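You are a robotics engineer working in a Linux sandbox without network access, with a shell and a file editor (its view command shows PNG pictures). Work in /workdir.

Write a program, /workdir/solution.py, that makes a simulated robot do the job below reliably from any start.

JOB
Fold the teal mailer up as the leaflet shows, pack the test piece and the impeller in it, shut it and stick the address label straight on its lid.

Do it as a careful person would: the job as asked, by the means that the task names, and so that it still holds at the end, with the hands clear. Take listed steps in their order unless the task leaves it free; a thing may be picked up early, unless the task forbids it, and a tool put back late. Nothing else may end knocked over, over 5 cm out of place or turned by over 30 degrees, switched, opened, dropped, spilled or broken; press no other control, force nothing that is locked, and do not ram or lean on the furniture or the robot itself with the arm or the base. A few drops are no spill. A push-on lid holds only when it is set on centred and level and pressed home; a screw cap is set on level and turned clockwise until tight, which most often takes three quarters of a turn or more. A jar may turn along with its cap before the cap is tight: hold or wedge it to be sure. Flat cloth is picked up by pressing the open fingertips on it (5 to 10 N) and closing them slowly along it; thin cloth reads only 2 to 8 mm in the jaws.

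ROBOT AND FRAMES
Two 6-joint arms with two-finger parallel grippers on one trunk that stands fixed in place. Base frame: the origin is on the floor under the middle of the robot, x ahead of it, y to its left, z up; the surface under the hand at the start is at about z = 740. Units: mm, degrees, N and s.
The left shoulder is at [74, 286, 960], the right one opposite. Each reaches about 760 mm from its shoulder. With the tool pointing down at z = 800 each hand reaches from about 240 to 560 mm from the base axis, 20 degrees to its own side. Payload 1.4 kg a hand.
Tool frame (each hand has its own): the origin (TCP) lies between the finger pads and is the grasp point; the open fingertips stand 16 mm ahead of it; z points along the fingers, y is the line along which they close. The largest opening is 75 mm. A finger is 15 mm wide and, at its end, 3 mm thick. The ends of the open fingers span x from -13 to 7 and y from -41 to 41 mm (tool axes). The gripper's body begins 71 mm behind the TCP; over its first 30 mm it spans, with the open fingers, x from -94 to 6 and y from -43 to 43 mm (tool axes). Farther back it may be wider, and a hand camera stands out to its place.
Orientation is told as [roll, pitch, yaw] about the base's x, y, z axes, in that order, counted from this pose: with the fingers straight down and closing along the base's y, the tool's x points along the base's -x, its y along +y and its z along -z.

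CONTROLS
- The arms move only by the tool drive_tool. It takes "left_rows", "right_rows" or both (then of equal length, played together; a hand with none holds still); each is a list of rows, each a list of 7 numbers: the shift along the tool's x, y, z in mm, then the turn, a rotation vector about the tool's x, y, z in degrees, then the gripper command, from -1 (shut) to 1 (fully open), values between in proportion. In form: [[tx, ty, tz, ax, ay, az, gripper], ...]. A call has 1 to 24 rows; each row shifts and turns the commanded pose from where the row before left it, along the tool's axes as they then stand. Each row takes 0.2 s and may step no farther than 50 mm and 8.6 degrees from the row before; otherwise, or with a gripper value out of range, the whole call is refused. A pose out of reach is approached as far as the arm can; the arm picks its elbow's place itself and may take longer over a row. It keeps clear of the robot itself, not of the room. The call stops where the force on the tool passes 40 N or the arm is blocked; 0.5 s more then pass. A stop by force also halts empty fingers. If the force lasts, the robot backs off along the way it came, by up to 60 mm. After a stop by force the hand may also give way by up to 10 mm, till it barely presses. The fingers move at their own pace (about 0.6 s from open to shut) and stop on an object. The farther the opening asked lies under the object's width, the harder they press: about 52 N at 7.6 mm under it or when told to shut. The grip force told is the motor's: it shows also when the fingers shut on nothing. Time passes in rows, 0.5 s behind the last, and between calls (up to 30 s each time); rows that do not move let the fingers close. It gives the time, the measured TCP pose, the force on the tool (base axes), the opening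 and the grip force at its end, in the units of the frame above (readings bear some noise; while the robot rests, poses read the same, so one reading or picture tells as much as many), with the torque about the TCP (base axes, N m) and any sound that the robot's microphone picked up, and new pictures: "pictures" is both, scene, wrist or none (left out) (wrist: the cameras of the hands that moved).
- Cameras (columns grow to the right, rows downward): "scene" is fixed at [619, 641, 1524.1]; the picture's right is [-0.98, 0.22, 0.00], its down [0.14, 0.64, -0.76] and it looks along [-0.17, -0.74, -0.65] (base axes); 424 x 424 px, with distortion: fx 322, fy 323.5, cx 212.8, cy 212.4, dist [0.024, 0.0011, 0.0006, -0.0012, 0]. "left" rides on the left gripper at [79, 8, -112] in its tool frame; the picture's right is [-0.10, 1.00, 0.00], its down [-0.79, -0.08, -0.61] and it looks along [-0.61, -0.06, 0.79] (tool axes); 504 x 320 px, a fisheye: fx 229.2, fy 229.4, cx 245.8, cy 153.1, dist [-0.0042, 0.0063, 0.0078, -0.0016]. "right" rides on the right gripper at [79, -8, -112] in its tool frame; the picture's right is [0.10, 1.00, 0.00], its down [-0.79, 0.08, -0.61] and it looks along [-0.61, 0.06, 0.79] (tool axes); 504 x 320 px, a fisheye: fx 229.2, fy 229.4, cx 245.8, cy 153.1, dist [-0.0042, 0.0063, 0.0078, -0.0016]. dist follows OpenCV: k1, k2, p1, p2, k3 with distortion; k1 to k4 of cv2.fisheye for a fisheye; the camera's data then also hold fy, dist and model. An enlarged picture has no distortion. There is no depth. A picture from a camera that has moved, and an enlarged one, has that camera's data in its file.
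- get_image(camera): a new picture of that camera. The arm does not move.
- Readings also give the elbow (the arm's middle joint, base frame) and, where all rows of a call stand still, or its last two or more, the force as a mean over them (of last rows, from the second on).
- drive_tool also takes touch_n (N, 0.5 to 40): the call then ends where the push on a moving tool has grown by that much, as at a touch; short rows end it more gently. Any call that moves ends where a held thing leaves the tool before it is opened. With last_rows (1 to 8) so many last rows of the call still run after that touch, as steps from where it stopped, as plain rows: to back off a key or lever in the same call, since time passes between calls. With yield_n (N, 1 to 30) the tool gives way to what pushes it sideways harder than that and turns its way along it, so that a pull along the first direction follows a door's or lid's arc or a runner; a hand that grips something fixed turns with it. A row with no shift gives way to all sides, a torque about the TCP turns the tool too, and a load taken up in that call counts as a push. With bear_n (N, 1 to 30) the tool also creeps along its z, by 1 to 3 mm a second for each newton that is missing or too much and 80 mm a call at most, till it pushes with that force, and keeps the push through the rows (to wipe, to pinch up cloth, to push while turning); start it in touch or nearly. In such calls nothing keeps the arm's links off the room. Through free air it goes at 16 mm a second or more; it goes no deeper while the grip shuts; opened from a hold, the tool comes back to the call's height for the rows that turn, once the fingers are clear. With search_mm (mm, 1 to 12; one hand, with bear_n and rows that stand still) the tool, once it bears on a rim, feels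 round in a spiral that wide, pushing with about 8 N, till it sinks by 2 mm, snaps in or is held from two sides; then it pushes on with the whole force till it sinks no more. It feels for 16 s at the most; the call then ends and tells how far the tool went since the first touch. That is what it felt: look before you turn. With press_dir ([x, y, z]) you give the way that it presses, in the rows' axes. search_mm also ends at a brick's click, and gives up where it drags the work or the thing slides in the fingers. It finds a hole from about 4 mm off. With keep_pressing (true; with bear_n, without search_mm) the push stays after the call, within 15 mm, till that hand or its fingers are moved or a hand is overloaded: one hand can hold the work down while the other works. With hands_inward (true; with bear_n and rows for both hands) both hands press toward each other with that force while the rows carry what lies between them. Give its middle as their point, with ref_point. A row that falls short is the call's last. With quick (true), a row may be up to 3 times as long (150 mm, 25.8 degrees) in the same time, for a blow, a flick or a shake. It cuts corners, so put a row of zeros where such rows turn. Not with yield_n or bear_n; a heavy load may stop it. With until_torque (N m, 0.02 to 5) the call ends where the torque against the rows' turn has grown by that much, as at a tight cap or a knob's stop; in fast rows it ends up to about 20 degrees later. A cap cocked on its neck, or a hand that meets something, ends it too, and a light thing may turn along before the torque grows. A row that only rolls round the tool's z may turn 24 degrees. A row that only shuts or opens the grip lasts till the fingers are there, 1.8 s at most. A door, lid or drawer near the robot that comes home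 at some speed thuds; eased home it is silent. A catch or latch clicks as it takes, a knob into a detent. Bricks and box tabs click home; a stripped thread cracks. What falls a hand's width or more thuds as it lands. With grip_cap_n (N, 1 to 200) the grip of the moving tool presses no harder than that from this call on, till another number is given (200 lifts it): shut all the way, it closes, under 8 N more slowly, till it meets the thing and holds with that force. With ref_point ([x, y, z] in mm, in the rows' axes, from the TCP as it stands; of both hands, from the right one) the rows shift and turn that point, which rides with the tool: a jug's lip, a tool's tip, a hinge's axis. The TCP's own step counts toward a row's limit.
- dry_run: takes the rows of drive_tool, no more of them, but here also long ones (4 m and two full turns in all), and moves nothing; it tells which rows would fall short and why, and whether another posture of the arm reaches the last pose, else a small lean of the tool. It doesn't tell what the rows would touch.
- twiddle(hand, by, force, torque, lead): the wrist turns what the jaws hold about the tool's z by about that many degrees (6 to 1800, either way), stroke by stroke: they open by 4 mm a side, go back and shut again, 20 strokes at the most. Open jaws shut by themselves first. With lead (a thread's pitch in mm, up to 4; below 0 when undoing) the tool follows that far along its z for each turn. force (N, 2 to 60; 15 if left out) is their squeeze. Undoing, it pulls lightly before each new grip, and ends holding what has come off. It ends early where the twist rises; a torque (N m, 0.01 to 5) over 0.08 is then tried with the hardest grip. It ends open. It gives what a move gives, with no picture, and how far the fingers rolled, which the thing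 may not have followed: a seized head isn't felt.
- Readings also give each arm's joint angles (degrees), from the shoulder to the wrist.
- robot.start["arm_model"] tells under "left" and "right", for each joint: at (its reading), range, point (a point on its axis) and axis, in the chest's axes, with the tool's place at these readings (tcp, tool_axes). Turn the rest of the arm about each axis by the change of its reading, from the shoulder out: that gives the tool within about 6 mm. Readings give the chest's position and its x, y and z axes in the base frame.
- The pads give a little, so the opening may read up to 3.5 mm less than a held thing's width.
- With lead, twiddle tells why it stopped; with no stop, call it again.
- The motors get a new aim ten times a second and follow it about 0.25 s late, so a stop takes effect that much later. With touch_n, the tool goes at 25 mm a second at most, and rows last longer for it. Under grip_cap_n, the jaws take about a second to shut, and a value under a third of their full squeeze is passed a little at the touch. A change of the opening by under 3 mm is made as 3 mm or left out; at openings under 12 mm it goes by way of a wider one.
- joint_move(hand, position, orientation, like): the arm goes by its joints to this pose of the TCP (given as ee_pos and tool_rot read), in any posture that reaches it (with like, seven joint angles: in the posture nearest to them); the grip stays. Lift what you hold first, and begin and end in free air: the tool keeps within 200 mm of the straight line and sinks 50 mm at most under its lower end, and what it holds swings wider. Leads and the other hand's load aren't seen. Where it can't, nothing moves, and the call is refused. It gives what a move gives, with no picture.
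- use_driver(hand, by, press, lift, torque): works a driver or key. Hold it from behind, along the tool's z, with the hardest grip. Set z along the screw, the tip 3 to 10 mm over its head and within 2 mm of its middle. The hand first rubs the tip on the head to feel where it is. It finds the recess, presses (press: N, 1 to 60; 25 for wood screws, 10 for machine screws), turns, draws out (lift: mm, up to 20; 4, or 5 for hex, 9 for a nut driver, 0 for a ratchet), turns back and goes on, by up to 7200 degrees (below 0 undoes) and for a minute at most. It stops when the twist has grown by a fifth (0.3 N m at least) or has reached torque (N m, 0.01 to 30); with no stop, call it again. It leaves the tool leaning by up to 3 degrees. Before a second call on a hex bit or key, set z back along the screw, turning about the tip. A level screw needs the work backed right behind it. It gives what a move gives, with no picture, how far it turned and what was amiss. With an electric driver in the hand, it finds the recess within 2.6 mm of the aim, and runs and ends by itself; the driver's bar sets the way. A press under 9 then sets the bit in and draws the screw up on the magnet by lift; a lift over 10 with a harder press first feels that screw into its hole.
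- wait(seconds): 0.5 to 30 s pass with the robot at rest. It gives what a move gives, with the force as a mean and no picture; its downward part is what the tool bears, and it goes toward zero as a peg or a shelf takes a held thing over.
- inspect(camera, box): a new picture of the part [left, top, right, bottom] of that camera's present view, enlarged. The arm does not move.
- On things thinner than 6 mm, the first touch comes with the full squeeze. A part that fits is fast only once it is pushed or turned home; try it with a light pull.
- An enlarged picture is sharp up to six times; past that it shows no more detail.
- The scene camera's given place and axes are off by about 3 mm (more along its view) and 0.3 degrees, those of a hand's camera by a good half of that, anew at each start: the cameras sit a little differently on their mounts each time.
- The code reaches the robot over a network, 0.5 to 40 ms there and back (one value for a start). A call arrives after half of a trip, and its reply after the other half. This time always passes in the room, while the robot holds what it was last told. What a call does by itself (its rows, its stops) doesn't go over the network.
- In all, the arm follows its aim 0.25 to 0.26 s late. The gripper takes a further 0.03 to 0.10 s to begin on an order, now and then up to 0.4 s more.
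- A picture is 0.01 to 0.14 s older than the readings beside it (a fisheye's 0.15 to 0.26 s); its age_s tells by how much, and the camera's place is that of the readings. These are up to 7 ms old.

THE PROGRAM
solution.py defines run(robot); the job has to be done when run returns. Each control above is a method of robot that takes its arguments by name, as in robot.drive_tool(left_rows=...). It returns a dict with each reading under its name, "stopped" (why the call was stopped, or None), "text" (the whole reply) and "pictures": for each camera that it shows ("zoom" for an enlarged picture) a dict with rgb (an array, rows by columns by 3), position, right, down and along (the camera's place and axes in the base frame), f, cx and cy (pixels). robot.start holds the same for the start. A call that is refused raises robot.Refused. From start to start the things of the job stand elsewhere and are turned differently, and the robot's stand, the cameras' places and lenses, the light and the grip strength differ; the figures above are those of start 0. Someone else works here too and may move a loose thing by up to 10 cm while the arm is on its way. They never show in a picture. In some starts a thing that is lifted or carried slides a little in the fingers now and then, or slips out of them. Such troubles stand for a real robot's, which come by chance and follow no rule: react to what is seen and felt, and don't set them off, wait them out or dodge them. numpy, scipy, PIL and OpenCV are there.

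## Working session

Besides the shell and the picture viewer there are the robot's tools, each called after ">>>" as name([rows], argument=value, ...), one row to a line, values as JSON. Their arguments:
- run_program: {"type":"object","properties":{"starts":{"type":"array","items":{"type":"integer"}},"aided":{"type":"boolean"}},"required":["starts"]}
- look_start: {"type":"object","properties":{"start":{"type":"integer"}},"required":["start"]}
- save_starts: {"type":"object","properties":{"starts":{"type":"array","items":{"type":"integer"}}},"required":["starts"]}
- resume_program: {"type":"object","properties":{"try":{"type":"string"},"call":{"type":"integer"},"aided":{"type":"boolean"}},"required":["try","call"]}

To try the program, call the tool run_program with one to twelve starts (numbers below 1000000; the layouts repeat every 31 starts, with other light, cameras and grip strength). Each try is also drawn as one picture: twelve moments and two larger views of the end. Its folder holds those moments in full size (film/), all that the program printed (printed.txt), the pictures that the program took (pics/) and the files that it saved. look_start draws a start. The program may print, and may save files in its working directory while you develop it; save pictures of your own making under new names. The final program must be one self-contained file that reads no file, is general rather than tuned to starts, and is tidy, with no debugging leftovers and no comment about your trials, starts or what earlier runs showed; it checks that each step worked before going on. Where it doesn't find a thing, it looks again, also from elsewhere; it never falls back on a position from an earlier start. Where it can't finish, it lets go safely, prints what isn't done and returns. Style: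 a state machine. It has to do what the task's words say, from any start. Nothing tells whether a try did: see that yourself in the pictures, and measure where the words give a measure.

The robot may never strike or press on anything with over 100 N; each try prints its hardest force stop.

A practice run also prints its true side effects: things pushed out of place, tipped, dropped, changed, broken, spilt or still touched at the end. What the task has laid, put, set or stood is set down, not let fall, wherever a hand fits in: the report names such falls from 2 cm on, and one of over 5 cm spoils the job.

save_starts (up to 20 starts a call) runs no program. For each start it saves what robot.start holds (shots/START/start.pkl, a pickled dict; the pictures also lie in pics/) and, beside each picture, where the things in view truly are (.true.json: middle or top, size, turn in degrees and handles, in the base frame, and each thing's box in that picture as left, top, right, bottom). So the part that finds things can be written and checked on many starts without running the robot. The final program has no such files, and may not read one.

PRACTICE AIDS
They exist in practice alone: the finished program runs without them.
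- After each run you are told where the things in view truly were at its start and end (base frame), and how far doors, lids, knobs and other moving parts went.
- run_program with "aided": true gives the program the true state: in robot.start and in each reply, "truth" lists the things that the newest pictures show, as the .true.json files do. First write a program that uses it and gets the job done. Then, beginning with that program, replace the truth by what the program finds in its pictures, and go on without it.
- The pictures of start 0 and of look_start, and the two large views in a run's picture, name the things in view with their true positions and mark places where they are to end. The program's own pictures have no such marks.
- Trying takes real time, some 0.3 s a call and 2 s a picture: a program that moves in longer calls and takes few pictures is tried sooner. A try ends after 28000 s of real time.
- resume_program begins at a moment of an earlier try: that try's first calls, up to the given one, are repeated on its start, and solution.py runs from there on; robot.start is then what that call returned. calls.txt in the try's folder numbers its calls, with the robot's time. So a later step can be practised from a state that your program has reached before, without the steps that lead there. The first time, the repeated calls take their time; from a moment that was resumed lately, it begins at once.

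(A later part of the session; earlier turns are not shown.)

```bash
cd /workdir && ls && wc -l src/*.py && cat src/kin.py src/col.py
```

```text
__pycache__
cal1.pkl
cal1.py
cal2.py
cal3.py
colT.npy
colfit.py
colfit2.py
colfit3.py
colfit4.py
colx.npy
dv.py
fake.py
flex.pkl
flexfit.py
flexfit2.py
flexrows.pkl
geo.py
id.py
mk.sh
mont.py
outl.py
pics
probe_all.pkl
rect.py
runs
scan1.py
shots
solution.py
src
start0
tab.py
   34 src/box.py
    1 src/cache.py
   21 src/col.py
   52 src/dev.py
   21 src/e1.py
   18 src/e2.py
   27 src/e3.py
   33 src/e4.py
   27 src/e5.py
   33 src/e6.py
   15 src/e7.py
   50 src/kin.py
   60 src/mot0.py
   80 src/mot1.py
   94 src/mot2.py
  106 src/mot3.py
   69 src/s1.py
   41 src/s2.py
    3 src/t1.py
   63 src/vis0.py
  848 total
import cv2
import numpy as np
from scipy.spatial.transform import Rotation as Rot
DOWN=np.diag([-1.,1,-1])
EX,EY,EZ=np.eye(3)
def rv(v): return Rot.from_rotvec(np.radians(v)).as_matrix()
def vr(R): return np.degrees(Rot.from_matrix(R).as_rotvec())
def rpy(a): return Rot.from_euler('xyz',a,degrees=True).as_matrix()@DOWN
def torpy(R): return Rot.from_matrix(R@DOWN).as_euler('xyz',degrees=True)
def unit(v): v=np.asarray(v,float); return v/np.linalg.norm(v)
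SIDE={'left':1,'right':-1}
LO=np.array([-148,-88,2,-88,2,-118.]); HI=np.array([173,118,175,88,178,118.])
Q0=np.array([0,0,90,0,90,0.])
def chain(h):
    s=SIDE[h]
    P=np.array([[60,300*s,919.1],[80,300*s,960],[80,300*s,1224],[325,300*s,1284],[399,300*s,1284],[434.3,300*s,1284]],float)
    A=np.array([[0,0,-s],[0,1,0],[0,1,0],[0,1,0],[0,0,s],[-s,0,0]],float)
    return P,A,np.array([565.3,300*s,1240]),np.array([[0,0,1],[0,1,0],[-1,0,0.]])
def rot(a,deg):
    t=np.radians(deg); K=np.array([[0,-a[2],a[1]],[a[2],0,-a[0]],[-a[1],a[0],0]])
    return np.eye(3)+np.sin(t)*K+(1-np.cos(t))*K@K
def fk(h,q,full=False):
    P,A,p,R=chain(h)
    for i in range(6):
        Ri=rot(A[i],q[i]-Q0[i])
        P[i+1:]=(P[i+1:]-P[i])@Ri.T+P[i];A[i+1:]=A[i+1:]@Ri.T;p=Ri@(p-P[i])+P[i];R=Ri@R
    return (p,R,P,A) if full else (p,R)
def jac(h,q):
    p,R,P,A=fk(h,q,True)
    return np.vstack([np.cross(A,p-P).T,A.T])   # mm/rad, rad/rad
def ik(h,p,R):
    s=SIDE[h]
    W=p-44*R[:,0]*1-166.3*R[:,2]
    d=W[:2]-[60,300*s]; az=np.arctan2(d[1],d[0]); r=np.hypot(*d)-20; z=W[2]-960
    Rl=rot(EZ,-np.degrees(az))@R
    t=Rl[:,2]
    yaw=np.degrees(np.arcsin(np.clip(t[1],-1,1))); pitch=np.degrees(np.arctan2(-t[2],t[0]))
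    if pitch<-90: pitch+=360
    R5=rot(EY,pitch)@rot(EZ,yaw)
    x=R5.T@Rl[:,0]
    roll=np.degrees(np.arctan2(x[1],-x[2]))
    r-=74*np.cos(np.radians(pitch)); z+=74*np.sin(np.radians(pitch))
    L1,L2=264,np.hypot(245,60); D=np.hypot(r,z)
    c=(D*D-L1*L1-L2*L2)/(2*L1*L2)
    if abs(c)>1: return None
    e=np.arccos(c)
    q2=np.degrees(np.arctan2(r,z)-np.arctan2(L2*np.sin(e),L1+L2*np.cos(e)))
    q3=np.degrees(e+np.arctan2(60,245))
    return np.array([-s*np.degrees(az),q2,q3,pitch-q2-(q3-90),90+s*yaw,-s*roll])
def margin(q): return -99 if q is None else float(np.min(np.minimum(q-LO,HI-q)))
CLINK=[1,1,2,2,3,4,4,4,4,4,4,4,4]
CAPS=np.array([[-183,-31,44,-25,8,5,39],[7,-13,-1,11,10,-9,39],[-62,2,-7,-20,1,69,33],[-2,0,35,5,1,71,31],[-6,2,-8,12,0,-1,32],[-42,-4,-100,-44,-9,-162,27],[-92,-36,-80,-92,36,-80,5],[-6,-45,-73,2,36,-77,3],[56,-3,-114,97,8,-120,9],[5,3,18,3,14,-55,3],[0,3,16,-97,23,-55,3],[5,-3,18,3,-14,-55,3],[0,-3,16,-97,-23,-55,3]],float)
def capsules(h,q,gap):
    p,R,P,A=fk(h,q,True); y=A[1]; z5=A[4]*SIDE[h]
    fr=lambda x:np.stack([unit(x),y,np.cross(unit(x),y)],1)
    O=np.array([P[2],P[3],P[4],P[4],p])[CLINK]; M=np.array([fr(P[2]-P[1]),fr(P[3]-P[2]),fr(P[4]-P[3]),np.stack([R[:,2],np.cross(z5,R[:,2]),z5],1),R])[CLINK]
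    out=[]
    for a in (0,3):
        v=CAPS[:,a:a+3].copy(); v[-4:-2,1]+=gap/2; v[-2:,1]-=gap/2; v[8,1]*=SIDE[h]; out.append(O+np.einsum('kij,kj->ki',M,v))
    return out
def segd(a0,a1,b0,b1):
    d1,d2,r=a1-a0,b1-b0,a0-b0; dot=lambda u,v:np.sum(u*v,-1)
    a,e,f,c,b=dot(d1,d1)+1e-9,dot(d2,d2)+1e-9,dot(d2,r),dot(d1,r),dot(d1,d2)
    s=np.clip((b*f-c*e)/(a*e-b*b+1e-6),0,1); t=np.clip((b*s+f)/e,0,1); s=np.clip((b*t-c)/a,0,1)
    return np.linalg.norm(r+d1*s[...,None]-d2*t[...,None],axis=-1)
def clearance(ql,qr,gl=0,gr=0):
    (a0,a1),(b0,b1)=capsules('left',ql,gl),capsules('right',qr,gr); r=CAPS[:,6]
    return float((segd(a0[:,None],a1[:,None],b0[None],b1[None])-r[:,None]-r[None]).min())
def body_clear(h,q,gap=0):
    a0,a1=capsules(h,q,gap); p=a0[:,None]+(a1-a0)[:,None]*np.linspace(0,1,6)[:,None]
    e=np.maximum([-100,-440,770]-p,p-[162,440,880]); return float(((np.linalg.norm(np.maximum(e,0),axis=-1)+np.minimum(e.max(-1),0)).min(1)-CAPS[:,6]).min())
```

```bash
cd /workdir && cat src/mot3.py src/box.py src/dev.py dv.py
```

```text
KQ=np.array([80,80,80,10,10,10.]); FR=np.array([.25,.85,.55,.6,.6,.36]); FLEX=np.array([.15,.06,.1,.06,.075,.09])
PLAY=np.array([.15,.05,0,.03,.05,.03]); TABLE=740.
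OTHER={'left':'right','right':'left'}
def frame(z,x):
    z=unit(z); x=np.asarray(x,float); x=unit(x-z*(x@z)); return np.stack([x,np.cross(z,x),z],1)
def cs(a): return np.cos(np.radians(a)),np.sin(np.radians(a))
def pointing(az,al,roll=0):
    d=rot(EZ,az)@EX; c,s=cs(al)
    return frame(d*c-EZ*s,d*s+EZ*c)@rot(EZ,roll)
class P:
    def __init__(s,p,R,g=None,F=(0,0,0),at=(1,0,16),T=(0,0,0)):
        s.R=R; s.at=np.array(at,float); s.tip=np.array(p,float); s.p=s.tip-R@s.at; s.g=g; s.F=np.array(F,float); s.T=np.array(T,float)
    def wrench(s): return np.r_[s.F/1000,np.cross(s.R@s.at,s.F)/1000+s.T]
    def but(s,shift=(0,0,0),**k): return P(**{**dict(p=s.tip+shift,R=s.R,g=None,F=s.F,at=s.at,T=s.T),**k})
    def free(s,shift=(0,0,0),g=None): return P(s.tip+shift,s.R,g,at=s.at)
def tfk(h,q,x):
    p,R=fk(h,q+x[:6]); b=np.array([60,300*SIDE[h],900.]); Rb=rv(x[9:12]); return Rb@(p-b)+b+x[6:9],Rb@R
def tik(h,p,R,x):
    b=np.array([60,300*SIDE[h],900.]); Rb=rv(x[9:12]); q=ik(h,Rb.T@(p-b-x[6:9])+b,Rb.T@R)
    return None if q is None else q-x[:6]
class Bot:
    def __init__(s,robot,cal):
        s.x={h:np.array(cal[h]) for h in SIDE}
        s.robot=robot; s.r=robot.start; s.calls=0; s.truth={}
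        s.cmd={h:s.meas(h) for h in SIDE}; s.gap={h:min(75,s.r[h+'_finger_gap']) for h in SIDE}
        s.sg={h:np.zeros(6) for h in SIDE}; s.des={h:P(*s.true(h),at=(0,0,0)) for h in SIDE}
        s.note(robot.start)
    def note(s,r):
        for t in r.get('truth',[]) or []: s.truth[t['name'].replace('teal mailer ','')]=t
        if 'left_ee_pos' in r: s.r=r
        return r
    def call(s,name,**k):
        s.calls+=1; r=s.note(getattr(s.robot,name)(**k))
        snd={k:v for k,v in r.items() if 'sound' in k or 'heard' in k}
        if snd: print('  SOUND',snd)
        return r
    def meas(s,h): return np.array(s.r[h+'_ee_pos']),rpy(s.r[h+'_tool_rot'])
    def strain(s,h):
        q=ik(h,*s.meas(h)); return q,ik(h,*s.cmd[h])-q-FR*s.sg[h]
    def true(s,h):
        q,e=s.strain(h); return tfk(h,q-PLAY*s.sg[h]-FLEX*e,s.x[h])
    def tip(s,h):
        p,R=s.true(h); return p+R@s.des[h].at
    def tipjac(s,h):
        q,e=s.strain(h); J=jac(h,q); return (J[:3]+np.cross(J[3:].T,s.meas(h)[1]@s.des[h].at).T)/1000
    def push(s,h):
        W=1/(KQ*np.radians(FR)); return np.linalg.lstsq(s.tipjac(h).T*W[:,None],KQ*np.radians(s.strain(h)[1])*W,rcond=None)[0]
    def give(s,h):
        J=s.tipjac(h); return J*((1+FLEX)/KQ)@J.T*1000
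    def joints(s,h,w):
        q=tik(h,w.p,w.R,s.x[h])
        if margin(q)<0: raise RuntimeError(f'reach {h} {w.tip} {q}')
        return q
    def aim(s,h,q,qp,wrench):
        s.sg[h]=np.clip(s.sg[h]+(q-qp)/0.15,-1,1)
        return np.clip(q+(FR+PLAY)*s.sg[h]+np.degrees(jac(h,q).T@wrench/KQ)*(1+FLEX),LO+.5,HI-.5)
    def swing(s,**to):
        Q={h:(s.joints(h,s.des[h]),s.joints(h,w)) for h,w in to.items()}
        for h,w in to.items():
            if w.g is not None: s.gap[h]=w.g
        m=1
        for h,(a,c) in Q.items():
            T=[fk(h,a+(c-a)*f) for f in np.linspace(0,1,9)]
            m=max(m,int(np.ceil(8*max(max(np.linalg.norm(u[0]-v[0])/45,np.linalg.norm(vr(u[1].T@v[1]))/7.5) for u,v in zip(T,T[1:])))))
        seq={h:[(s.aim(h,a+(c-a)*(k+1)/m,a+(c-a)*k/m,np.zeros(6)),s.gap[h]) for k in range(m)] for h,(a,c) in Q.items()}
        s.des.update(to); return s.play(seq,{})
    def go(s,step=20,turn=5,kw={},df=5,**paths):
        seq={h:[] for h in paths}
        for i in range(max(len(v) for v in paths.values())):
            tg={h:v[min(i,len(v)-1)] for h,v in paths.items()}; cur=s.des
            m=max(1,*[int(np.ceil(max(np.linalg.norm(tg[h].p-cur[h].p)/step,np.linalg.norm(vr(cur[h].R.T@tg[h].R))/turn+np.linalg.norm(tg[h].F-cur[h].F)/df+np.linalg.norm(tg[h].T-cur[h].T))-1e-6)) for h in paths])
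            for h in paths:
                a,t=cur[h],tg[h]; qp=s.joints(h,a); a0=a.p+a.R@t.at; g0=s.gap[h]
                if t.g is not None: s.gap[h]=t.g
                for k in range(1,m+1):
                    f=k/m; q=s.joints(h,P(a0+(t.tip-a0)*f,a.R@rv(vr(a.R.T@t.R)*f),at=t.at))
                    seq[h].append((s.aim(h,q,qp,a.wrench()*(1-f)+t.wrench()*f),s.gap[h])); qp=q
                s.des[h]=t
        return s.play(seq,kw)
    def play(s,seq,kw):
        N=len(next(iter(seq.values())))
        Q={k:[x[0] for x in seq[k]] if k in seq else [ik(k,*s.cmd[k])]*N for k in SIDE}
        cl=min(clearance(a,c,s.gap['left'],s.gap['right']) for a,c in zip(Q['left'],Q['right'])); bd=min(body_clear(k,a) for k in seq for a in Q[k]); mg=min(margin(a) for k in seq for a in Q[k])
        if cl<10 or bd<10 or mg<2: print('  ! arm %.0f body %.0f joint %.0f'%(cl,bd,mg),{k:s.des[k].tip for k in seq})
        near(s,seq)
        for a in range(0,N,24):
            args={}
            for h in seq:
                rows=[];p,R=s.cmd[h]
                for q,g in seq[h][a:a+24]:
                    p2,R2=fk(h,q); t,w=R.T@(p2-p),vr(R.T@R2); k=min(1,49.9/max(np.linalg.norm(t),1e-9),8.55/max(np.linalg.norm(w),1e-9))
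                    rows.append([float(x) for x in [*t*k,*w*k,g/37.5-1]]);p,R=p+R@t*k,R@rv(w*k)
                args[h+'_rows']=rows; s.cmd[h]=(p,R)
            r=s.call('drive_tool',**args,**kw)
            bad=[k+r[k] for k in r if 'reach' in k]+([r['stopped']] if r['stopped'] else [])
            if bad:
                for h in seq: s.cmd[h]=s.meas(h); s.des[h]=P(*s.true(h),at=(0,0,0))
                raise RuntimeError(str(bad))
        return r
    def trim(s,h,n,target=None,limit=30,times=3,tol=.7):
        """Raise the push along n until the tip has got to where it should be."""
        for _ in range(times):
            w=s.des[h]; goal=w.tip if target is None else target(); e=n@(goal-s.tip(h))
            if abs(e)<tol: break
            f=np.clip(1.2*e/(n@s.give(h)@n),-n@w.F,limit-n@w.F)
            s.go(**{h:[w.but(F=w.F+f*n)]})
def _panels():
    out={'floor':(None,None,None,[(-93.3,-56.5),(93.3,-56.5),(93.3,56.5),(-93.3,56.5)]),
     'front':('floor',(0,-56.5),-EX,[(-91,-120.5),(-11,-120.5),(-9.5,-115),(-5.5,-111),(0,-109.5),(5.5,-111),(9.5,-115),(11,-120.5),(91,-120.5),(91,-56.5),(-91,-56.5)]),
     'back':('floor',(0,56.5),EX,[(-91,56.5),(91,56.5),(91,119.5),(-91,119.5)]),
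     'lid':('back',(0,119.5),EX,[(-83.5,119.5),(83.5,119.5),(83.5,229),(-83.5,229)]),
     'flap':('lid',(0,229),EX,[(-78,229),(78,229),(78,265.5),(76.4,273.7),(71.9,280.7),(64.5,285.9),(56,287.6),(-56,287.6),(-64.5,285.9),(-71.9,280.7),(-76.4,273.7),(-78,265.5)])}
    ear=[(90,60),(139.5,60),(143.3,64),(143.3,102),(119,116),(90,118.3)]
    for s,n in ((1,'+'),(-1,'-')):
        for name,parent,x,poly in (('fear','front',90,[(x,-y) for x,y in ear[::-1]]),('bear','back',90,ear),
            ('outer','floor',93.3,[(93.3,-58.4),(156.3,-58.4),(156.3,58.4),(93.3,58.4)]),
            ('top','outer'+n,156.3,[(156.3,-56),(163.1,-54),(163.1,54),(156.3,56)]),
            ('inner','top'+n,163.1,[(163.1,-54),(225.5,-51),(225.5,51),(163.1,54)]),
            ('wing','lid',82.2,[(82.2,123),(95,125.4),(100.3,127.8),(109.5,134.2),(118.5,143.1),(130,158.3),(137,169.5),(137,204.5),(82.2,224)])):
            out[name+n]=(parent,(s*x,0),-s*EY,[(s*x,y) for x,y in poly[::s]])
    return out
PANELS=_panels(); SIGN={1:'+',-1:'-'}
class Box:
    def __init__(s,c,yaw): s.c=np.array([c[0],c[1],TABLE]); s.yaw=yaw; s.a={k:0. for k in PANELS if k!='floor'}
    @property
    def M(s): return rot(EZ,s.yaw)
    def W(s,*p): return s.c+s.M@np.array(p,float)
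    def frame(s,name,**a):
        if name=='floor': return s.M,s.c
        parent,at,axis,_=PANELS[name]; R,t=s.frame(parent,**a); at=np.array([*at,1.5]); Q=rot(axis,a.get(name,s.a[name]))
        return R@Q,t+R@(at-Q@at)
def moment(angle,length): return .0065*length/182*min(angle,max(13,.48*angle))
def box_gap(m,pts,skip=()):
    """Distance from each point to each panel."""
    out={}
    for k,(_,_,_,poly) in PANELS.items():
        if k in skip: continue
        R,t=m.frame(k); p=(pts-t)@R; A=cv2.convexHull(np.array(poly,'f4'))[:,0]; E=np.roll(A,-1,0)-A; N=np.stack([E[:,1],-E[:,0]],1); N/=np.linalg.norm(N,axis=1)[:,None]
        d=np.maximum((p[:,:2]@N.T-np.sum(A*N,1)).max(1),0); out[k]=np.hypot(d,p[:,2]-1.5)-1.5
    return out
import pickle,base64,traceback
np.set_printoptions(precision=1,suppress=True,linewidth=200)
TRUE={'front':'front wall','back':'back wall','lid':'lid','flap':'tuck flap'}
for _n,_s in (('+','right '),('-','left ')):
    TRUE.update({k+_n:_s+v for k,v in dict(fear='front ear',bear='back ear',outer='outer wall',top='wall top',inner='inner wall',wing='lid wing').items()})
FAKE=False; SHOTS=[]
def zoom(b,pt,half=35):
    p=b.scene; c=np.array(pt)-p['position']; u=p['f']*c@p['right']/(c@p['along'])+p['cx']; v=p['f']*c@p['down']/(c@p['along'])+p['cy']
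    u=np.clip(u,half,424-half);v=np.clip(v,half,424-half)
    return b.call('inspect',camera='scene',box=[int(u-half),int(v-half),int(u+half),int(v+half)])
def look(b,m,cam='zoom',half=60,update=True,tag=''):
    if FAKE: return
    r=zoom(b,m.W(0,20,50),half) if cam=='zoom' else b.call('get_image',camera=cam)
    seen={t['name'].replace('teal mailer ','') for t in r['truth']}; t=b.truth['teal mailer']
    SHOTS.append(dict(cam=r['pictures'][cam],name=cam,truth=r['truth'],true={h:b.true(h) for h in SIDE},meas={h:b.meas(h) for h in SIDE},gap=dict(b.gap),x=b.x))
    a={k:b.truth[v]['now'] for k,v in TRUE.items() if v in seen}
    print(f' {tag} t={b.r["time_s"]:.0f} box',t['centre'] if 'teal mailer' in seen else '?',t['yaw'],'tilt',t['tilt'],' '.join(f'{k}={v:.0f}' for k,v in a.items() if abs(v)>.6))
    if update:
        m.a.update(a)
        if 'teal mailer' in seen: m.c[:2]=t['centre'][:2]; m.yaw=t['yaw']
def show(b,m,h,tag=''):
    if FAKE: return
    p=b.tip(h); d=b.des[h]
    print('  ',tag,h[0],'tip',m.M.T@(p-m.c),'err',m.M.T@(p-d.tip),'rot',m.M.T@vr(b.true(h)[1]@d.R.T),'push',m.M.T@b.push(h),'gap',b.r[h+'_finger_gap'])
CAPN='upper upper fore fore pitch body rail rail camera'.split(); NOW={}
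def near(b,seq):
    if not FAKE: return
    for h in seq:
        worst=(99,)
        for q,g in seq[h]:
            p,R=tfk(h,q,b.x[h]); q=ik(h,p,R); a0,a1=capsules(h,q,g); pts=(a0[:9,None]+(a1-a0)[:9,None]*np.linspace(0,1,8)[:,None]).reshape(-1,3); r=np.repeat(CAPS[:9,6],8)
            G=box_gap(NOW['m'],pts); G['table']=pts[:,2]-TABLE
            for k,d in G.items(): i=np.argmin(d-r); worst=min(worst,(round(float(d[i]-r[i])),CAPN[i//8],k))
        if worst[0]<10: print('  ~',h,*worst,'line',traceback.extract_stack()[-4].lineno,traceback.extract_stack()[-4].name)
MARKS={}
def mark(b,m,name):
    MARKS[name]=pickle.dumps(({k:v for k,v in b.__dict__.items() if k not in('robot','r','des')},{h:w.__dict__ for h,w in b.des.items()},m.__dict__))
    print('== mark',name,'call',b.calls)
def run(robot):
    if RESUME:
        bd,des,md=pickle.loads(base64.b64decode(RESUME[1])); b=Bot(robot,bd['x']); b.__dict__.update(bd)
        for h in des: b.des[h].__dict__.update(des[h])
        m=Box((0,0),0); m.__dict__.update(md); names=[f.__name__ for f in STAGES]; todo=STAGES[names.index(RESUME[0])+1:]
    else:
        t=[t for t in robot.start['truth'] if t['name']=='teal mailer'][0]
        n={433:22 if t['centre'][1]<0 else 8,441:25}[round(t['centre'][0])]
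        b=Bot(robot,CAL[n]); b.scene={k:v for k,v in robot.start['pictures']['scene'].items() if k!='rgb'}; m=Box(t['centre'],t['yaw']); todo=STAGES
    NOW['m']=m
    try:
        for f in todo: f(b,m); mark(b,m,f.__name__)
    except Exception: print(traceback.format_exc()[-700:])
    if not FAKE: pickle.dump(MARKS,open('marks.pkl','wb')); pickle.dump(SHOTS,open('shots.pkl','wb'))
"""dv.py FILES [RUN:MARK] : builds solution.py for development and checks it on a fake robot"""
import sys,pickle,base64,glob,json
files=sys.argv[1].split(','); res=None
if len(sys.argv)>2:
    run,name=sys.argv[2].split(':'); d=sorted(glob.glob(f'runs/{run}*'))[0]; blob=pickle.load(open(d+'/marks.pkl','rb'))[name]
    res=(name,base64.b64encode(blob).decode()); print('resume',d,'call',pickle.loads(blob)[0]['calls'])
src=''.join(open(f'src/{f}.py').read() for f in ['kin','col','mot3','box','cache','dev']+files)+f'RESUME={res!r}\n'
open('solution.py','w').write(src); g={}; exec(compile(src,'solution.py','exec'),g); globals().update(g); g['FAKE']=True
class Fake:
    Refused=RuntimeError
    def __init__(s,n):
        s.start=pickle.load(open(f'shots/{n}/start.pkl','rb')); s.start['truth']=sum([json.load(open(f))['things'] for f in glob.glob(f'shots/{n}/pics/*.true.json')],[])
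        s.r={k:v for k,v in s.start.items() if k not in('truth',)}; s.r['stopped']=None; s.t=0
        if res:
            for h,(p,R) in pickle.loads(blob)[0]['cmd'].items(): s.r[h+'_ee_pos'],s.r[h+'_tool_rot']=p,torpy(R)
    def drive_tool(s,**k):
        s.r=dict(s.r); s.t+=.5+.2*len(k.get('left_rows') or k['right_rows'])
        for h in SIDE:
            p,R=np.array(s.r[h+'_ee_pos']),rpy(s.r[h+'_tool_rot'])
            for w in k.get(h+'_rows',[]): p,R=p+R@w[:3],R@rv(w[3:6])
            s.r[h+'_ee_pos'],s.r[h+'_tool_rot']=p,torpy(R)
        return s.r
    def get_image(s,**k): return s.r
    wait=get_image
g['Bot'].true=(lambda f:lambda s,h:(s.des[h].p,s.des[h].R) if hasattr(s,'des') else f(s,h))(g['Bot'].true)
F=Fake(22); g['run'](F); print('robot time',round(F.t))
```

```bash
cd /workdir && cat src/s1.py src/s2.py src/cache.py
```

```text
HOME={h:P((300,330*SIDE[h],900),rot(EZ,20*SIDE[h])@DOWN) for h in SIDE}
def ease(b,h,w):
    q=tik(h,w.p,w.R,b.x[h]); return min(margin(q),body_clear(h,q)) if margin(q)>0 else margin(q)
def best(b,h,options): return max(options,key=lambda ws:min(ease(b,h,w) for w in ws))
def aside(b,m):
    h='left'; b.swing(right=HOME['right'].but(g=0))
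    for name,to in (('impeller',(520,450)),('test piece',(430,480))):
        t=b.truth[name]; p=np.array([*t['centre'][:2],TABLE+4]); to=np.array([*to,TABLE+4])
        a,c=best(b,h,[(P(p,pointing(t['yaw']+k,90,180)),P(to,pointing(10,90,180))) for k in (0,90,180,270)])
        b.swing(left=a.free((0,0,70),75)); b.go(left=[a,a.but(g=40),a,a,a.free((0,0,50))],step=25)
        b.swing(left=c.free((0,0,50))); b.go(left=[c,c.but(g=75),c,c.free((0,0,70))],step=25)
        t['centre'][:2]=to[:2]; t['yaw']=10
def drag(b,m):
    h='left'; to=Box((410,110),m.yaw)
    w=[P(x.W(0,20,3),pointing(0,90,180)) for x in (m,to)]
    b.swing(left=w[0].free((0,0,50),0)); b.go(left=[w[0].free((0,0,8)),w[0],w[0].but(F=(0,0,-8))])
    f=5*unit(w[1].tip-w[0].tip)
    b.go(left=[w[0].but(F=f-8*EZ),w[1].but(F=f-8*EZ),w[1].but(F=-8*EZ),w[1],w[1].free((0,0,50))])
    m.c[:]=to.c; look(b,m,'left')
GX=30
def held(m,a,r=22,g=None,dn=0,T=0,off=0,F=(0,0,0),fl=0):
    """Front wall in the jaws at a degrees from the table, the floor raised by fl about the back crease."""
    co,si=cs(a); cf,sf=cs(fl)
    return P(m.W(GX,56.5-113*cf-r*co-off*si,1.5+113*sf+r*si-off*co),pointing(m.yaw+90,a,90),g,m.M@F-dn*EZ,T=-T*m.M[:,0])
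def pin(m): return P(m.W(GX,85,3),pointing(m.yaw-100,42,-90))
def lift(b,m):
    W,M=m.W,m.M; h='left'; w=pin(m); gap=40; push=5
    R=pointing(m.yaw+90,85,90); at=(1,-np.sign(R[:,1]@M[:,1])*gap/2,16); Q=lambda p,g=None,F=(0,0,0):P(p,R,g,F,at)
    b.swing(right=w.free((0,0,70),0),left=Q(W(GX,-135,60),gap))
    b.go(right=[w.free((0,0,10)),w,w.but(F=-18*EZ)],left=[Q(W(GX,-127,8)),Q(W(GX,-126,0)),Q(W(GX,-126,0),F=-3*EZ)])
    b.go(left=[Q(W(GX,-120,0),F=M@[0,3,-3]),Q(W(GX,-120,0),F=M@[0,push+1,-3])],step=3); show(b,m,h)
    path=[]
    for a in (2,5,10,15,20,25,30,35,40):
        co,si=cs(a); T=.3+moment(a,182)/.177; path.append(Q(W(GX,56.5-175*co,175*si),F=M@[0,push*co+T*si,-push*si+T*co]))
    b.go(left=path,step=16); show(b,m,h)
    b.go(left=[Q(W(GX,-125,175*si)),Q(W(GX,-150,175*si))],step=15); look(b,m,h,update=False)
def front(b,m):
    W,M=m.W,m.M; h='left'; w=pin(m)
    R=pointing(m.yaw+90,25,90); at=(1,-np.sign(R[2,1])*25,16); Q=lambda p,g=None,F=(0,0,0):P(p,R,g,F,at)
    b.go(left=[Q(W(GX,-150,70),50),Q(W(GX,-135,12)),Q(W(GX,-110,15)),Q(W(GX,-75,30))],turn=8); show(b,m,h)
    b.go(left=[held(m,27,22,0,off=-16,fl=12),held(m,27,22,0,off=-6,fl=12),held(m,27,22,0,fl=14),held(m,27,22,0,fl=14)]); show(b,m,h)
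    def up(fl,T=None):
        co,si=cs(fl); n=(moment(fl,182)-.1)/.113 if T is None else T; return held(m,fl+10,fl=fl,F=(0,n*si+.1*fl*co,n*co-.1*fl*si),T=.1)
    b.go(left=[up(a) for a in range(20,91,10)]); b.call('wait',seconds=2); show(b,m,h); look(b,m,update=False)
    b.go(left=[up(70,2),up(50,0).free()])
    b.go(right=[w,w.free((0,0,30)),P(W(GX,345,110),w.R)],step=40); look(b,m,update=False)
    b.go(left=[held(m,42,fl=25),held(m,35,dn=3),held(m,35,dn=10,T=.15)]); show(b,m,h); look(b,m)
def back(b,m):
    W,M=m.W,m.M
    def push(th,r,al,extra=0):
        co,si=cs(th); n=min(moment(th,182),.0065*max(0,th-45))/r*850+extra
        return P(W(GX,56.5+r*co+4*si,1.5+r*si-4*co),pointing(m.yaw-90,al,-90),F=M@[0,-n*si,n*co])
    w=push(45,56,18)
    b.go(right=[w.free(M@[0,140,50]),w.free(M@[0,60,5]),w.free(M@[0,10,0])],step=30)
    path=[w,push(60,54,18),push(75,54,18),push(90,54,18),push(105,54,22),push(120,54,32),push(135,54,46),push(150,54,60,8)]
    b.go(right=path,left=[held(m,35,dn=12,T=.15,F=.3*w.F@M*[0,-1,0]) for w in path],step=10); show(b,m,'right'); show(b,m,'left')
    hinge=lambda:(b.tip('left')-held(m,35).tip)@M[:,1]*M[:,1]
    b.trim('right',unit(path[-1].F),target=lambda:path[-1].tip+hinge(),limit=28); show(b,m,'right'); b.call('wait',seconds=5); show(b,m,'right'); look(b,m,update=False)
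    b.go(right=[push(135,54,46),push(110,54,30).free(),push(80,54,25).free(),push(80,54,25).free(M@[0,50,30])],left=[held(m,35,dn=8)],step=15); m.a.update(back=83,front=35); look(b,m)
def carry(b,m):
    m.a.update(back=83)
    b.go(left=[held(m,a,dn=6,T=moment(a,182)*.7) for a in range(45,96,10)],right=[P((330,-300,900),pointing(60,70,-90))],step=40)
    to=Box((445,30),-112); path=[]
    for f in np.linspace(0,1,7)[1:]:
        x=Box(m.c+(to.c-m.c)*f,m.yaw+f*((to.yaw-m.yaw+180)%360-180)); path.append(held(x,95,dn=3,T=.2))
    b.go(left=path,turn=7); m.c[:]=to.c; m.yaw=to.yaw
    b.go(left=[held(m,75,dn=4,T=.1),held(m,52),held(m,52,g=40),held(m,52),held(m,52,90)])
    b.swing(left=P((330,250,900),pointing(-30,70,180)),right=P((330,-250,900),pointing(30,70,180))); m.a['front']=52; look(b,m)
STAGES=[aside,drag,lift,front,back,carry]
HAND={1:'right',-1:'left'}
def hold(m,s,a,r=25,g=None,dn=0,T=0,lean=35,tilt=0,F=(0,0,0)):
    """The holder's grip on the front wall while side s is worked on; tilt lifts that side."""
    co,si=cs(a); cl,sl=cs(lean); u=np.array([0,-co,si]); x=np.array([s,0,0.])
    R=frame(x*sl-u*cl,-x*cl-u*sl); p=np.array([-35*s,-56.5,1.5])+r*u
    Q=rot(-s*EY,tilt); e=np.array([-93.3*s,0,0]); p=e+Q@(p-e)
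    return P(m.W(*p),m.M@Q@R,g,m.M@F-dn*EZ,T=-T*m.M@Q[:,0])
def worker(m,s,al,lean):
    """Tool pointing inward at al below level, the jaws closing across the side crease, leaning toward the lid."""
    co,si=cs(al); cl,sl=cs(lean); d=np.array([-s*co,0,-si]); return m.M@frame(d*cl+EY*sl,d*sl-EY*cl)
def take(b,m,s):
    h=HAND[-s]; a=m.a['front']; w=hold(m,s,a); out=-w.R[:,2]
    b.swing(**{h:w.free(out*85,36)}); b.go(**{h:[w.free(out*40),w,w.but(g=0),w,w]}); show(b,m,h)
    b.go(**{h:[hold(m,s,x,dn=12,T=.0065*(x-a)) for x in np.linspace(a,88,5)[1:]]}); m.a['front']=88
    to=Box((400,0),-90); b.go(**{h:[hold(to,s,88,dn=3,T=.23),hold(to,s,88,dn=12,T=.23)]}); m.c[:]=to.c; m.yaw=to.yaw; show(b,m,h); look(b,m,h)
def ears(b,m,s):
    h=HAND[s]; W=m.W
    for name,e,leans in (('bear',1,(15,30)),('fear',-1,(10,-15))):
        name+=SIGN[s]
        def at(a,r=42,off=6,lean=0,load=1):
            R,t=m.frame(name,**{name:a}); n=moment(max(a,0),58)/r*1000*load
            return P(R@[s*(90+r),e*(56.5+27),1.5-off]+t,worker(m,s,30,lean),F=n*R[:,2])
        a0=min(m.a[name],0)-8; w=at(a0,lean=leans[0]); out=m.M@[s,0,0]
        b.swing(**{h:w.free(out*50+EZ*40,0)})
        path=[w.free(out*30),w]+[at(a,lean=np.interp(a,(60,130),leans)) for a in range(10,151,20)]
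        b.go(**{h:path},step=14,turn=7); show(b,m,h); b.call('wait',seconds=2); look(b,m,HAND[-s],update=False)
        w=at(120,lean=leans[1],load=0); b.go(**{h:[w,P(W(s*105,e*10,40),w.R),P(W(s*160,0,65),w.R)]})
    look(b,m,HAND[-s])
def raise_side(b,m,s):
    h=HAND[s]; o=HAND[-s]; W,M=m.W,m.M; H=lambda tilt,dn=8,F=(0,0,0):hold(m,s,88,dn=dn,T=.23,tilt=tilt,F=F)
    def at(a,al,r=50,load=1):
        co,si=cs(a); n=moment(a,117)/r*1000*load
        return P(W(s*(93.3+r*co+4*si),0,1.5+r*si-4*co),worker(m,s,al,30),F=M@[-s*n*si,0,n*co])
    R=worker(m,s,22,30)
    b.go(**{h:[P(W(s*260,-30,70),R)]},step=40); b.go(**{o:[H(20)]}); look(b,m,update=False)
    b.go(**{h:[P(W(s*245,-30,18),R),P(W(s*150,0,18),R)]},step=25)
    b.go(**{h:[at(30,22,55),at(45,22,53),at(60,22),at(75,22),at(91,22,48,1.3)],o:[H(10),H(0,12),H(0,15),H(0,15),H(0,15,(s*2,0,0))]},step=10); show(b,m,h); show(b,m,o); look(b,m,o,update=False); look(b,m,update=False)
def take1(b,m): take(b,m,-1)
def ears1(b,m): ears(b,m,-1)
def raise1(b,m): raise_side(b,m,-1)
STAGES+=[take1,ears1,raise1]
CAL={22: {'left': [0.146, 0.862, 0.333, 2.082, 1.001, 3.277, 10.915, 2.359, -0.788, 0.654, -1.188, -0.091, 0.11, 1.392, 0.108, -0.182, -0.081, -0.029], 'right': [-0.136, 0.613, -0.1, 6.079, -1.61, -0.52, 23.439, -3.179, -5.722, -0.661, -0.752, -0.088, -0.613, -0.807, -4.054, -0.122, -0.208, 0.003]}, 25: {'left': [0.03, 0.66, -0.102, -0.146, 0.594, 2.85, -1.62, 1.716, 1.959, 0.444, -0.475, -0.019, -0.069, 0.964, -3.714, 0.201, -0.164, -0.023], 'right': [0.313, 0.413, 0.028, -2.057, 1.728, -1.97, -7.236, 2.038, 1.502, -0.218, -0.384, 0.2, -0.052, -0.468, -2.915, -0.028, -0.102, -0.007]}, 8: {'left': [-0.123, 0.598, 0.003, -1.004, -1.351, 0.875, -2.711, 3.869, 1.094, 0.518, -0.563, 0.08, 0.79, 1.93, -1.891, 0.105, -0.01, -0.02], 'right':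 [-0.212, 0.417, -0.355, -2.235, -0.315, -2.656, -11.816, 3.96, 1.303, -0.632, -0.394, -0.137, 1.119, 0.936, -2.976, -0.018, -0.201, -0.022]}}
```

```bash
cd /workdir && ls pics | head -50; ls runs | tail -8; cat runs/033_start22/printed.txt | tail -40; cat src/vis0.py; cat mont.py
```

```text
m.png
m0.png
m1.png
rect.npy
026_start22
027_start22
028_start22
029_start22
030_start22
031_start22
032_start22
033_start22
  t=89 box [420.0, 91.0, 741.0] -179.0 tilt 0 front=34 back=83 bear+=-4
  t=105 box [420.0, 91.0, 741.0] -179.0 tilt 0 front=34 back=83 bear+=-4
  t=126 box [420.0, 91.0, 741.0] -179.0 tilt 0 front=34 back=83 bear+=-4
== mark idle call 44
import cv2
from scipy.ndimage import map_coordinates
def project(cam,X,pose=None):
    c,A=pose if pose is not None else campose(cam)
    d=(np.asarray(X,float)-c)@A; x,y,z=d[...,0],d[...,1],d[...,2]; k=cam.get('dist')
    if cam.get('model')=='fisheye':
        r=np.hypot(x,y)+1e-9; t=np.arctan2(r,z); t2=t*t
        s=t*(1+t2*(k[0]+t2*(k[1]+t2*(k[2]+t2*k[3]))))/r; u,v=x*s,y*s
    else:
        z=np.maximum(z,1e-3); u,v=x/z,y/z
        if k is not None:
            r2=u*u+v*v; s=1+r2*(k[0]+r2*(k[1]+r2*k[4]))
            u,v=u*s+2*k[2]*u*v+k[3]*(r2+2*u*u),v*s+k[2]*(r2+2*v*v)+2*k[3]*u*v
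    return np.stack([cam['f']*u+cam['cx'],cam.get('fy',cam['f'])*v+cam['cy']],-1)
def campose(cam):
    A=np.stack([cam['right'],cam['down'],cam['along']],1); U,_,V=np.linalg.svd(A)
    return np.array(cam['position'],float),U@V
HALF=[(0,-109.5),(5.5,-111),(9.5,-115),(11,-120.5),(91,-120.5),(91,-118.3),(119,-116.2),(143.3,-102),(143.3,-64),(139.5,-60),None,(144,-58.4),(157.8,-58.4),(157.8,-54.3),(225.5,-51),(225.5,-42),None,(225.5,-17),(225.5,17),None,(225.5,42),(225.5,51),(157.8,54.3),(157.8,58.4),(144,58.4),None,(139.5,60),(143.3,64),(143.3,102),(119,116),(97,117.8),None,(95,125.4),(100.3,127.8),(109.5,134.2),(118.5,143.1),(130,158.3),(137,169.5),(137,204.5),(83.5,224),(83.5,231),(78,231),(78,265.5),(76.4,273.7),(71.9,280.7),(64.5,285.9),(56,287.6),(0,287.6)]
def outline(step=4):
    P=[];N=[]
    for a,b in zip(HALF,HALF[1:]):
        if a is None or b is None: continue
        a,b=np.array(a,float),np.array(b,float); L=np.linalg.norm(b-a); n=max(1,int(L/step)); t=(b-a)/L
        for k in range(n):
            p=a+(b-a)*(k+.5)/n
            for s in (1,-1): P.append([s*p[0],p[1],3]); N.append([s*t[1],-t[0],0])
    return np.array(P),np.array(N)
def tealness(rgb):
    a=cv2.GaussianBlur(rgb.astype('f4'),(0,0),.7)
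    d=(a[...,1]+a[...,2])/2-a[...,0]
    return d,d/((a[...,1]+a[...,2])/2+a[...,0]+20)
def gripper_mask(cam,p,R,gap):
    m=np.zeros(cam['rgb'].shape[:2],'u1'); g=gap/2
    parts=[[(x,s*y,z) for x,y,z in ((7,g,16),(7,g+3,16),(-5,g,16),(-5,g+3,16),(7,g+24,-50),(7,g+24,-70),(7,g,-70),(-94,g,-60),(-94,g+24,-60),(-50,g,-28))] for s in (1,-1)]
    parts.append([(x,y,z) for x in (-94,7) for y in (-g-24,g+24,-43,43,0) for z in (-63,-75,-90,-130)])
    for pts in parts:
        uv=project(cam,np.array(pts)@R.T+p); cv2.fillConvexPoly(m,cv2.convexHull(uv.astype('i4')),1)
    return cv2.dilate(m,np.ones((9,9),'u1'))>0
def find_edges(maps,mask,uv,n,reach):
    d,c=maps; s=np.arange(-reach-3,reach+3.01,.5)
    Q=uv[:,None]+n[:,None]*s[None,:,None]; ij=[Q[...,1],Q[...,0]]
    D=map_coordinates(d,ij,order=1); C=map_coordinates(c,ij,order=1); B=map_coordinates(mask.astype('f4'),ij,order=1,cval=1)>0
    k=5; ins,out=C[:,:-2*k],C[:,2*k:]; sm=s[k:-k]
    g=(D[:,k-1:-k-1]-D[:,k+1:-k+1])
    ok=(ins>.13)&(out<.5*ins)&~B[:,:-2*k]&~B[:,2*k:]
    ok[:,1:-1]&=(g[:,1:-1]>=g[:,2:])&(g[:,1:-1]>=g[:,:-2])&(g[:,1:-1]>.12*(D[:,1:-2*k-1]-D[:,2*k+1:-1])); ok[:,0]=ok[:,-1]=False
    i=np.argmin(np.where(ok,abs(sm),1e9),1); r=np.arange(len(uv)); good=ok[r,i]; i=np.clip(i,1,len(sm)-2)
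    a,b,e=g[r,i-1],g[r,i],g[r,i+1]; den=a-2*b+e
    return sm[i]+np.clip(.25*(a-e)/np.where(abs(den)<1e-6,-1,den),-.5,.5),good
def fit_cam(cam,X,N,mask,sched=(30,30,20,14,8,5,3,3),prior=(8,3)):
    maps=tealness(cam['rgb']); c0,A0=campose(cam); x=np.zeros(6); piv=c0+A0[:,2]*150
    mask=mask|(cam['rgb'].max(2)<12)
    def pose(x): Rx=rv(x[3:]); return piv+x[:3]+Rx@(c0-piv),Rx@A0
    Wp=np.diag(1/np.repeat(prior,3)**2)
    for reach in sched:
        uv=project(cam,X,pose(x)); T=np.cross(N,EZ); t=project(cam,X+T,pose(x))-uv; n=np.stack([t[:,1],-t[:,0]],1); n/=np.linalg.norm(n,axis=1)[:,None]+1e-9
        n*=np.sign(np.sum(n*(project(cam,X+N,pose(x))-uv),1))[:,None]
        s,ok=find_edges(maps,mask,uv,n,reach); tg=(uv+n*s[:,None])[ok]; n=n[ok]
        f=lambda x:np.sum((project(cam,X[ok],pose(x))-tg)*n,1)
        for it in range(3):
            r=f(x); J=np.stack([(f(x+e*.01)-r)/.01 for e in np.eye(6)],1); w=1/(1+(r/(reach/6))**2)/max(1,reach/2)**2
            H=J.T@(J*w[:,None])+Wp; x=x-np.linalg.solve(H,J.T@(w*r)+Wp@x)
    r=f(x); return pose(x),H,np.sum(abs(r)<1),np.median(abs(r))
import sys,glob,numpy as np
from PIL import Image,ImageDraw
run=sorted(glob.glob('/workdir/runs/%s*'%sys.argv[1]))[-1]
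pat=sys.argv[2] if len(sys.argv)>2 else 'zoom'
fs=sorted(glob.glob(run+'/pics/*%s.png'%pat)) if pat!='film' else sorted(glob.glob(run+'/film/*.png'))
if len(sys.argv)>3: fs=eval('fs[%s]'%sys.argv[3]) if ':' in sys.argv[3] else [fs[int(i)] for i in sys.argv[3].split(',')]
nc=int(sys.argv[4]) if len(sys.argv)>4 else 4
sc=float(sys.argv[5]) if len(sys.argv)>5 else 1
ims=[Image.open(f).convert('RGB') for f in fs]; w,h=[int(x*sc) for x in ims[0].size]
M=Image.new('RGB',(w*min(nc,len(ims)),h*((len(ims)+nc-1)//nc)))
for i,(im,f) in enumerate(zip(ims,fs)):
    a=np.array(im.resize((w,h),Image.LANCZOS))/255; a=np.clip(a/np.percentile(a,99),0,1)**0.75
    im=Image.fromarray((a*255).astype('uint8')); ImageDraw.Draw(im).text((3,3),f.split('/')[-1],fill=(255,0,0)); M.paste(im,(w*(i%nc),h*(i//nc)))
M.save('/workdir/pics/m.png'); print(len(fs),M.size)
```

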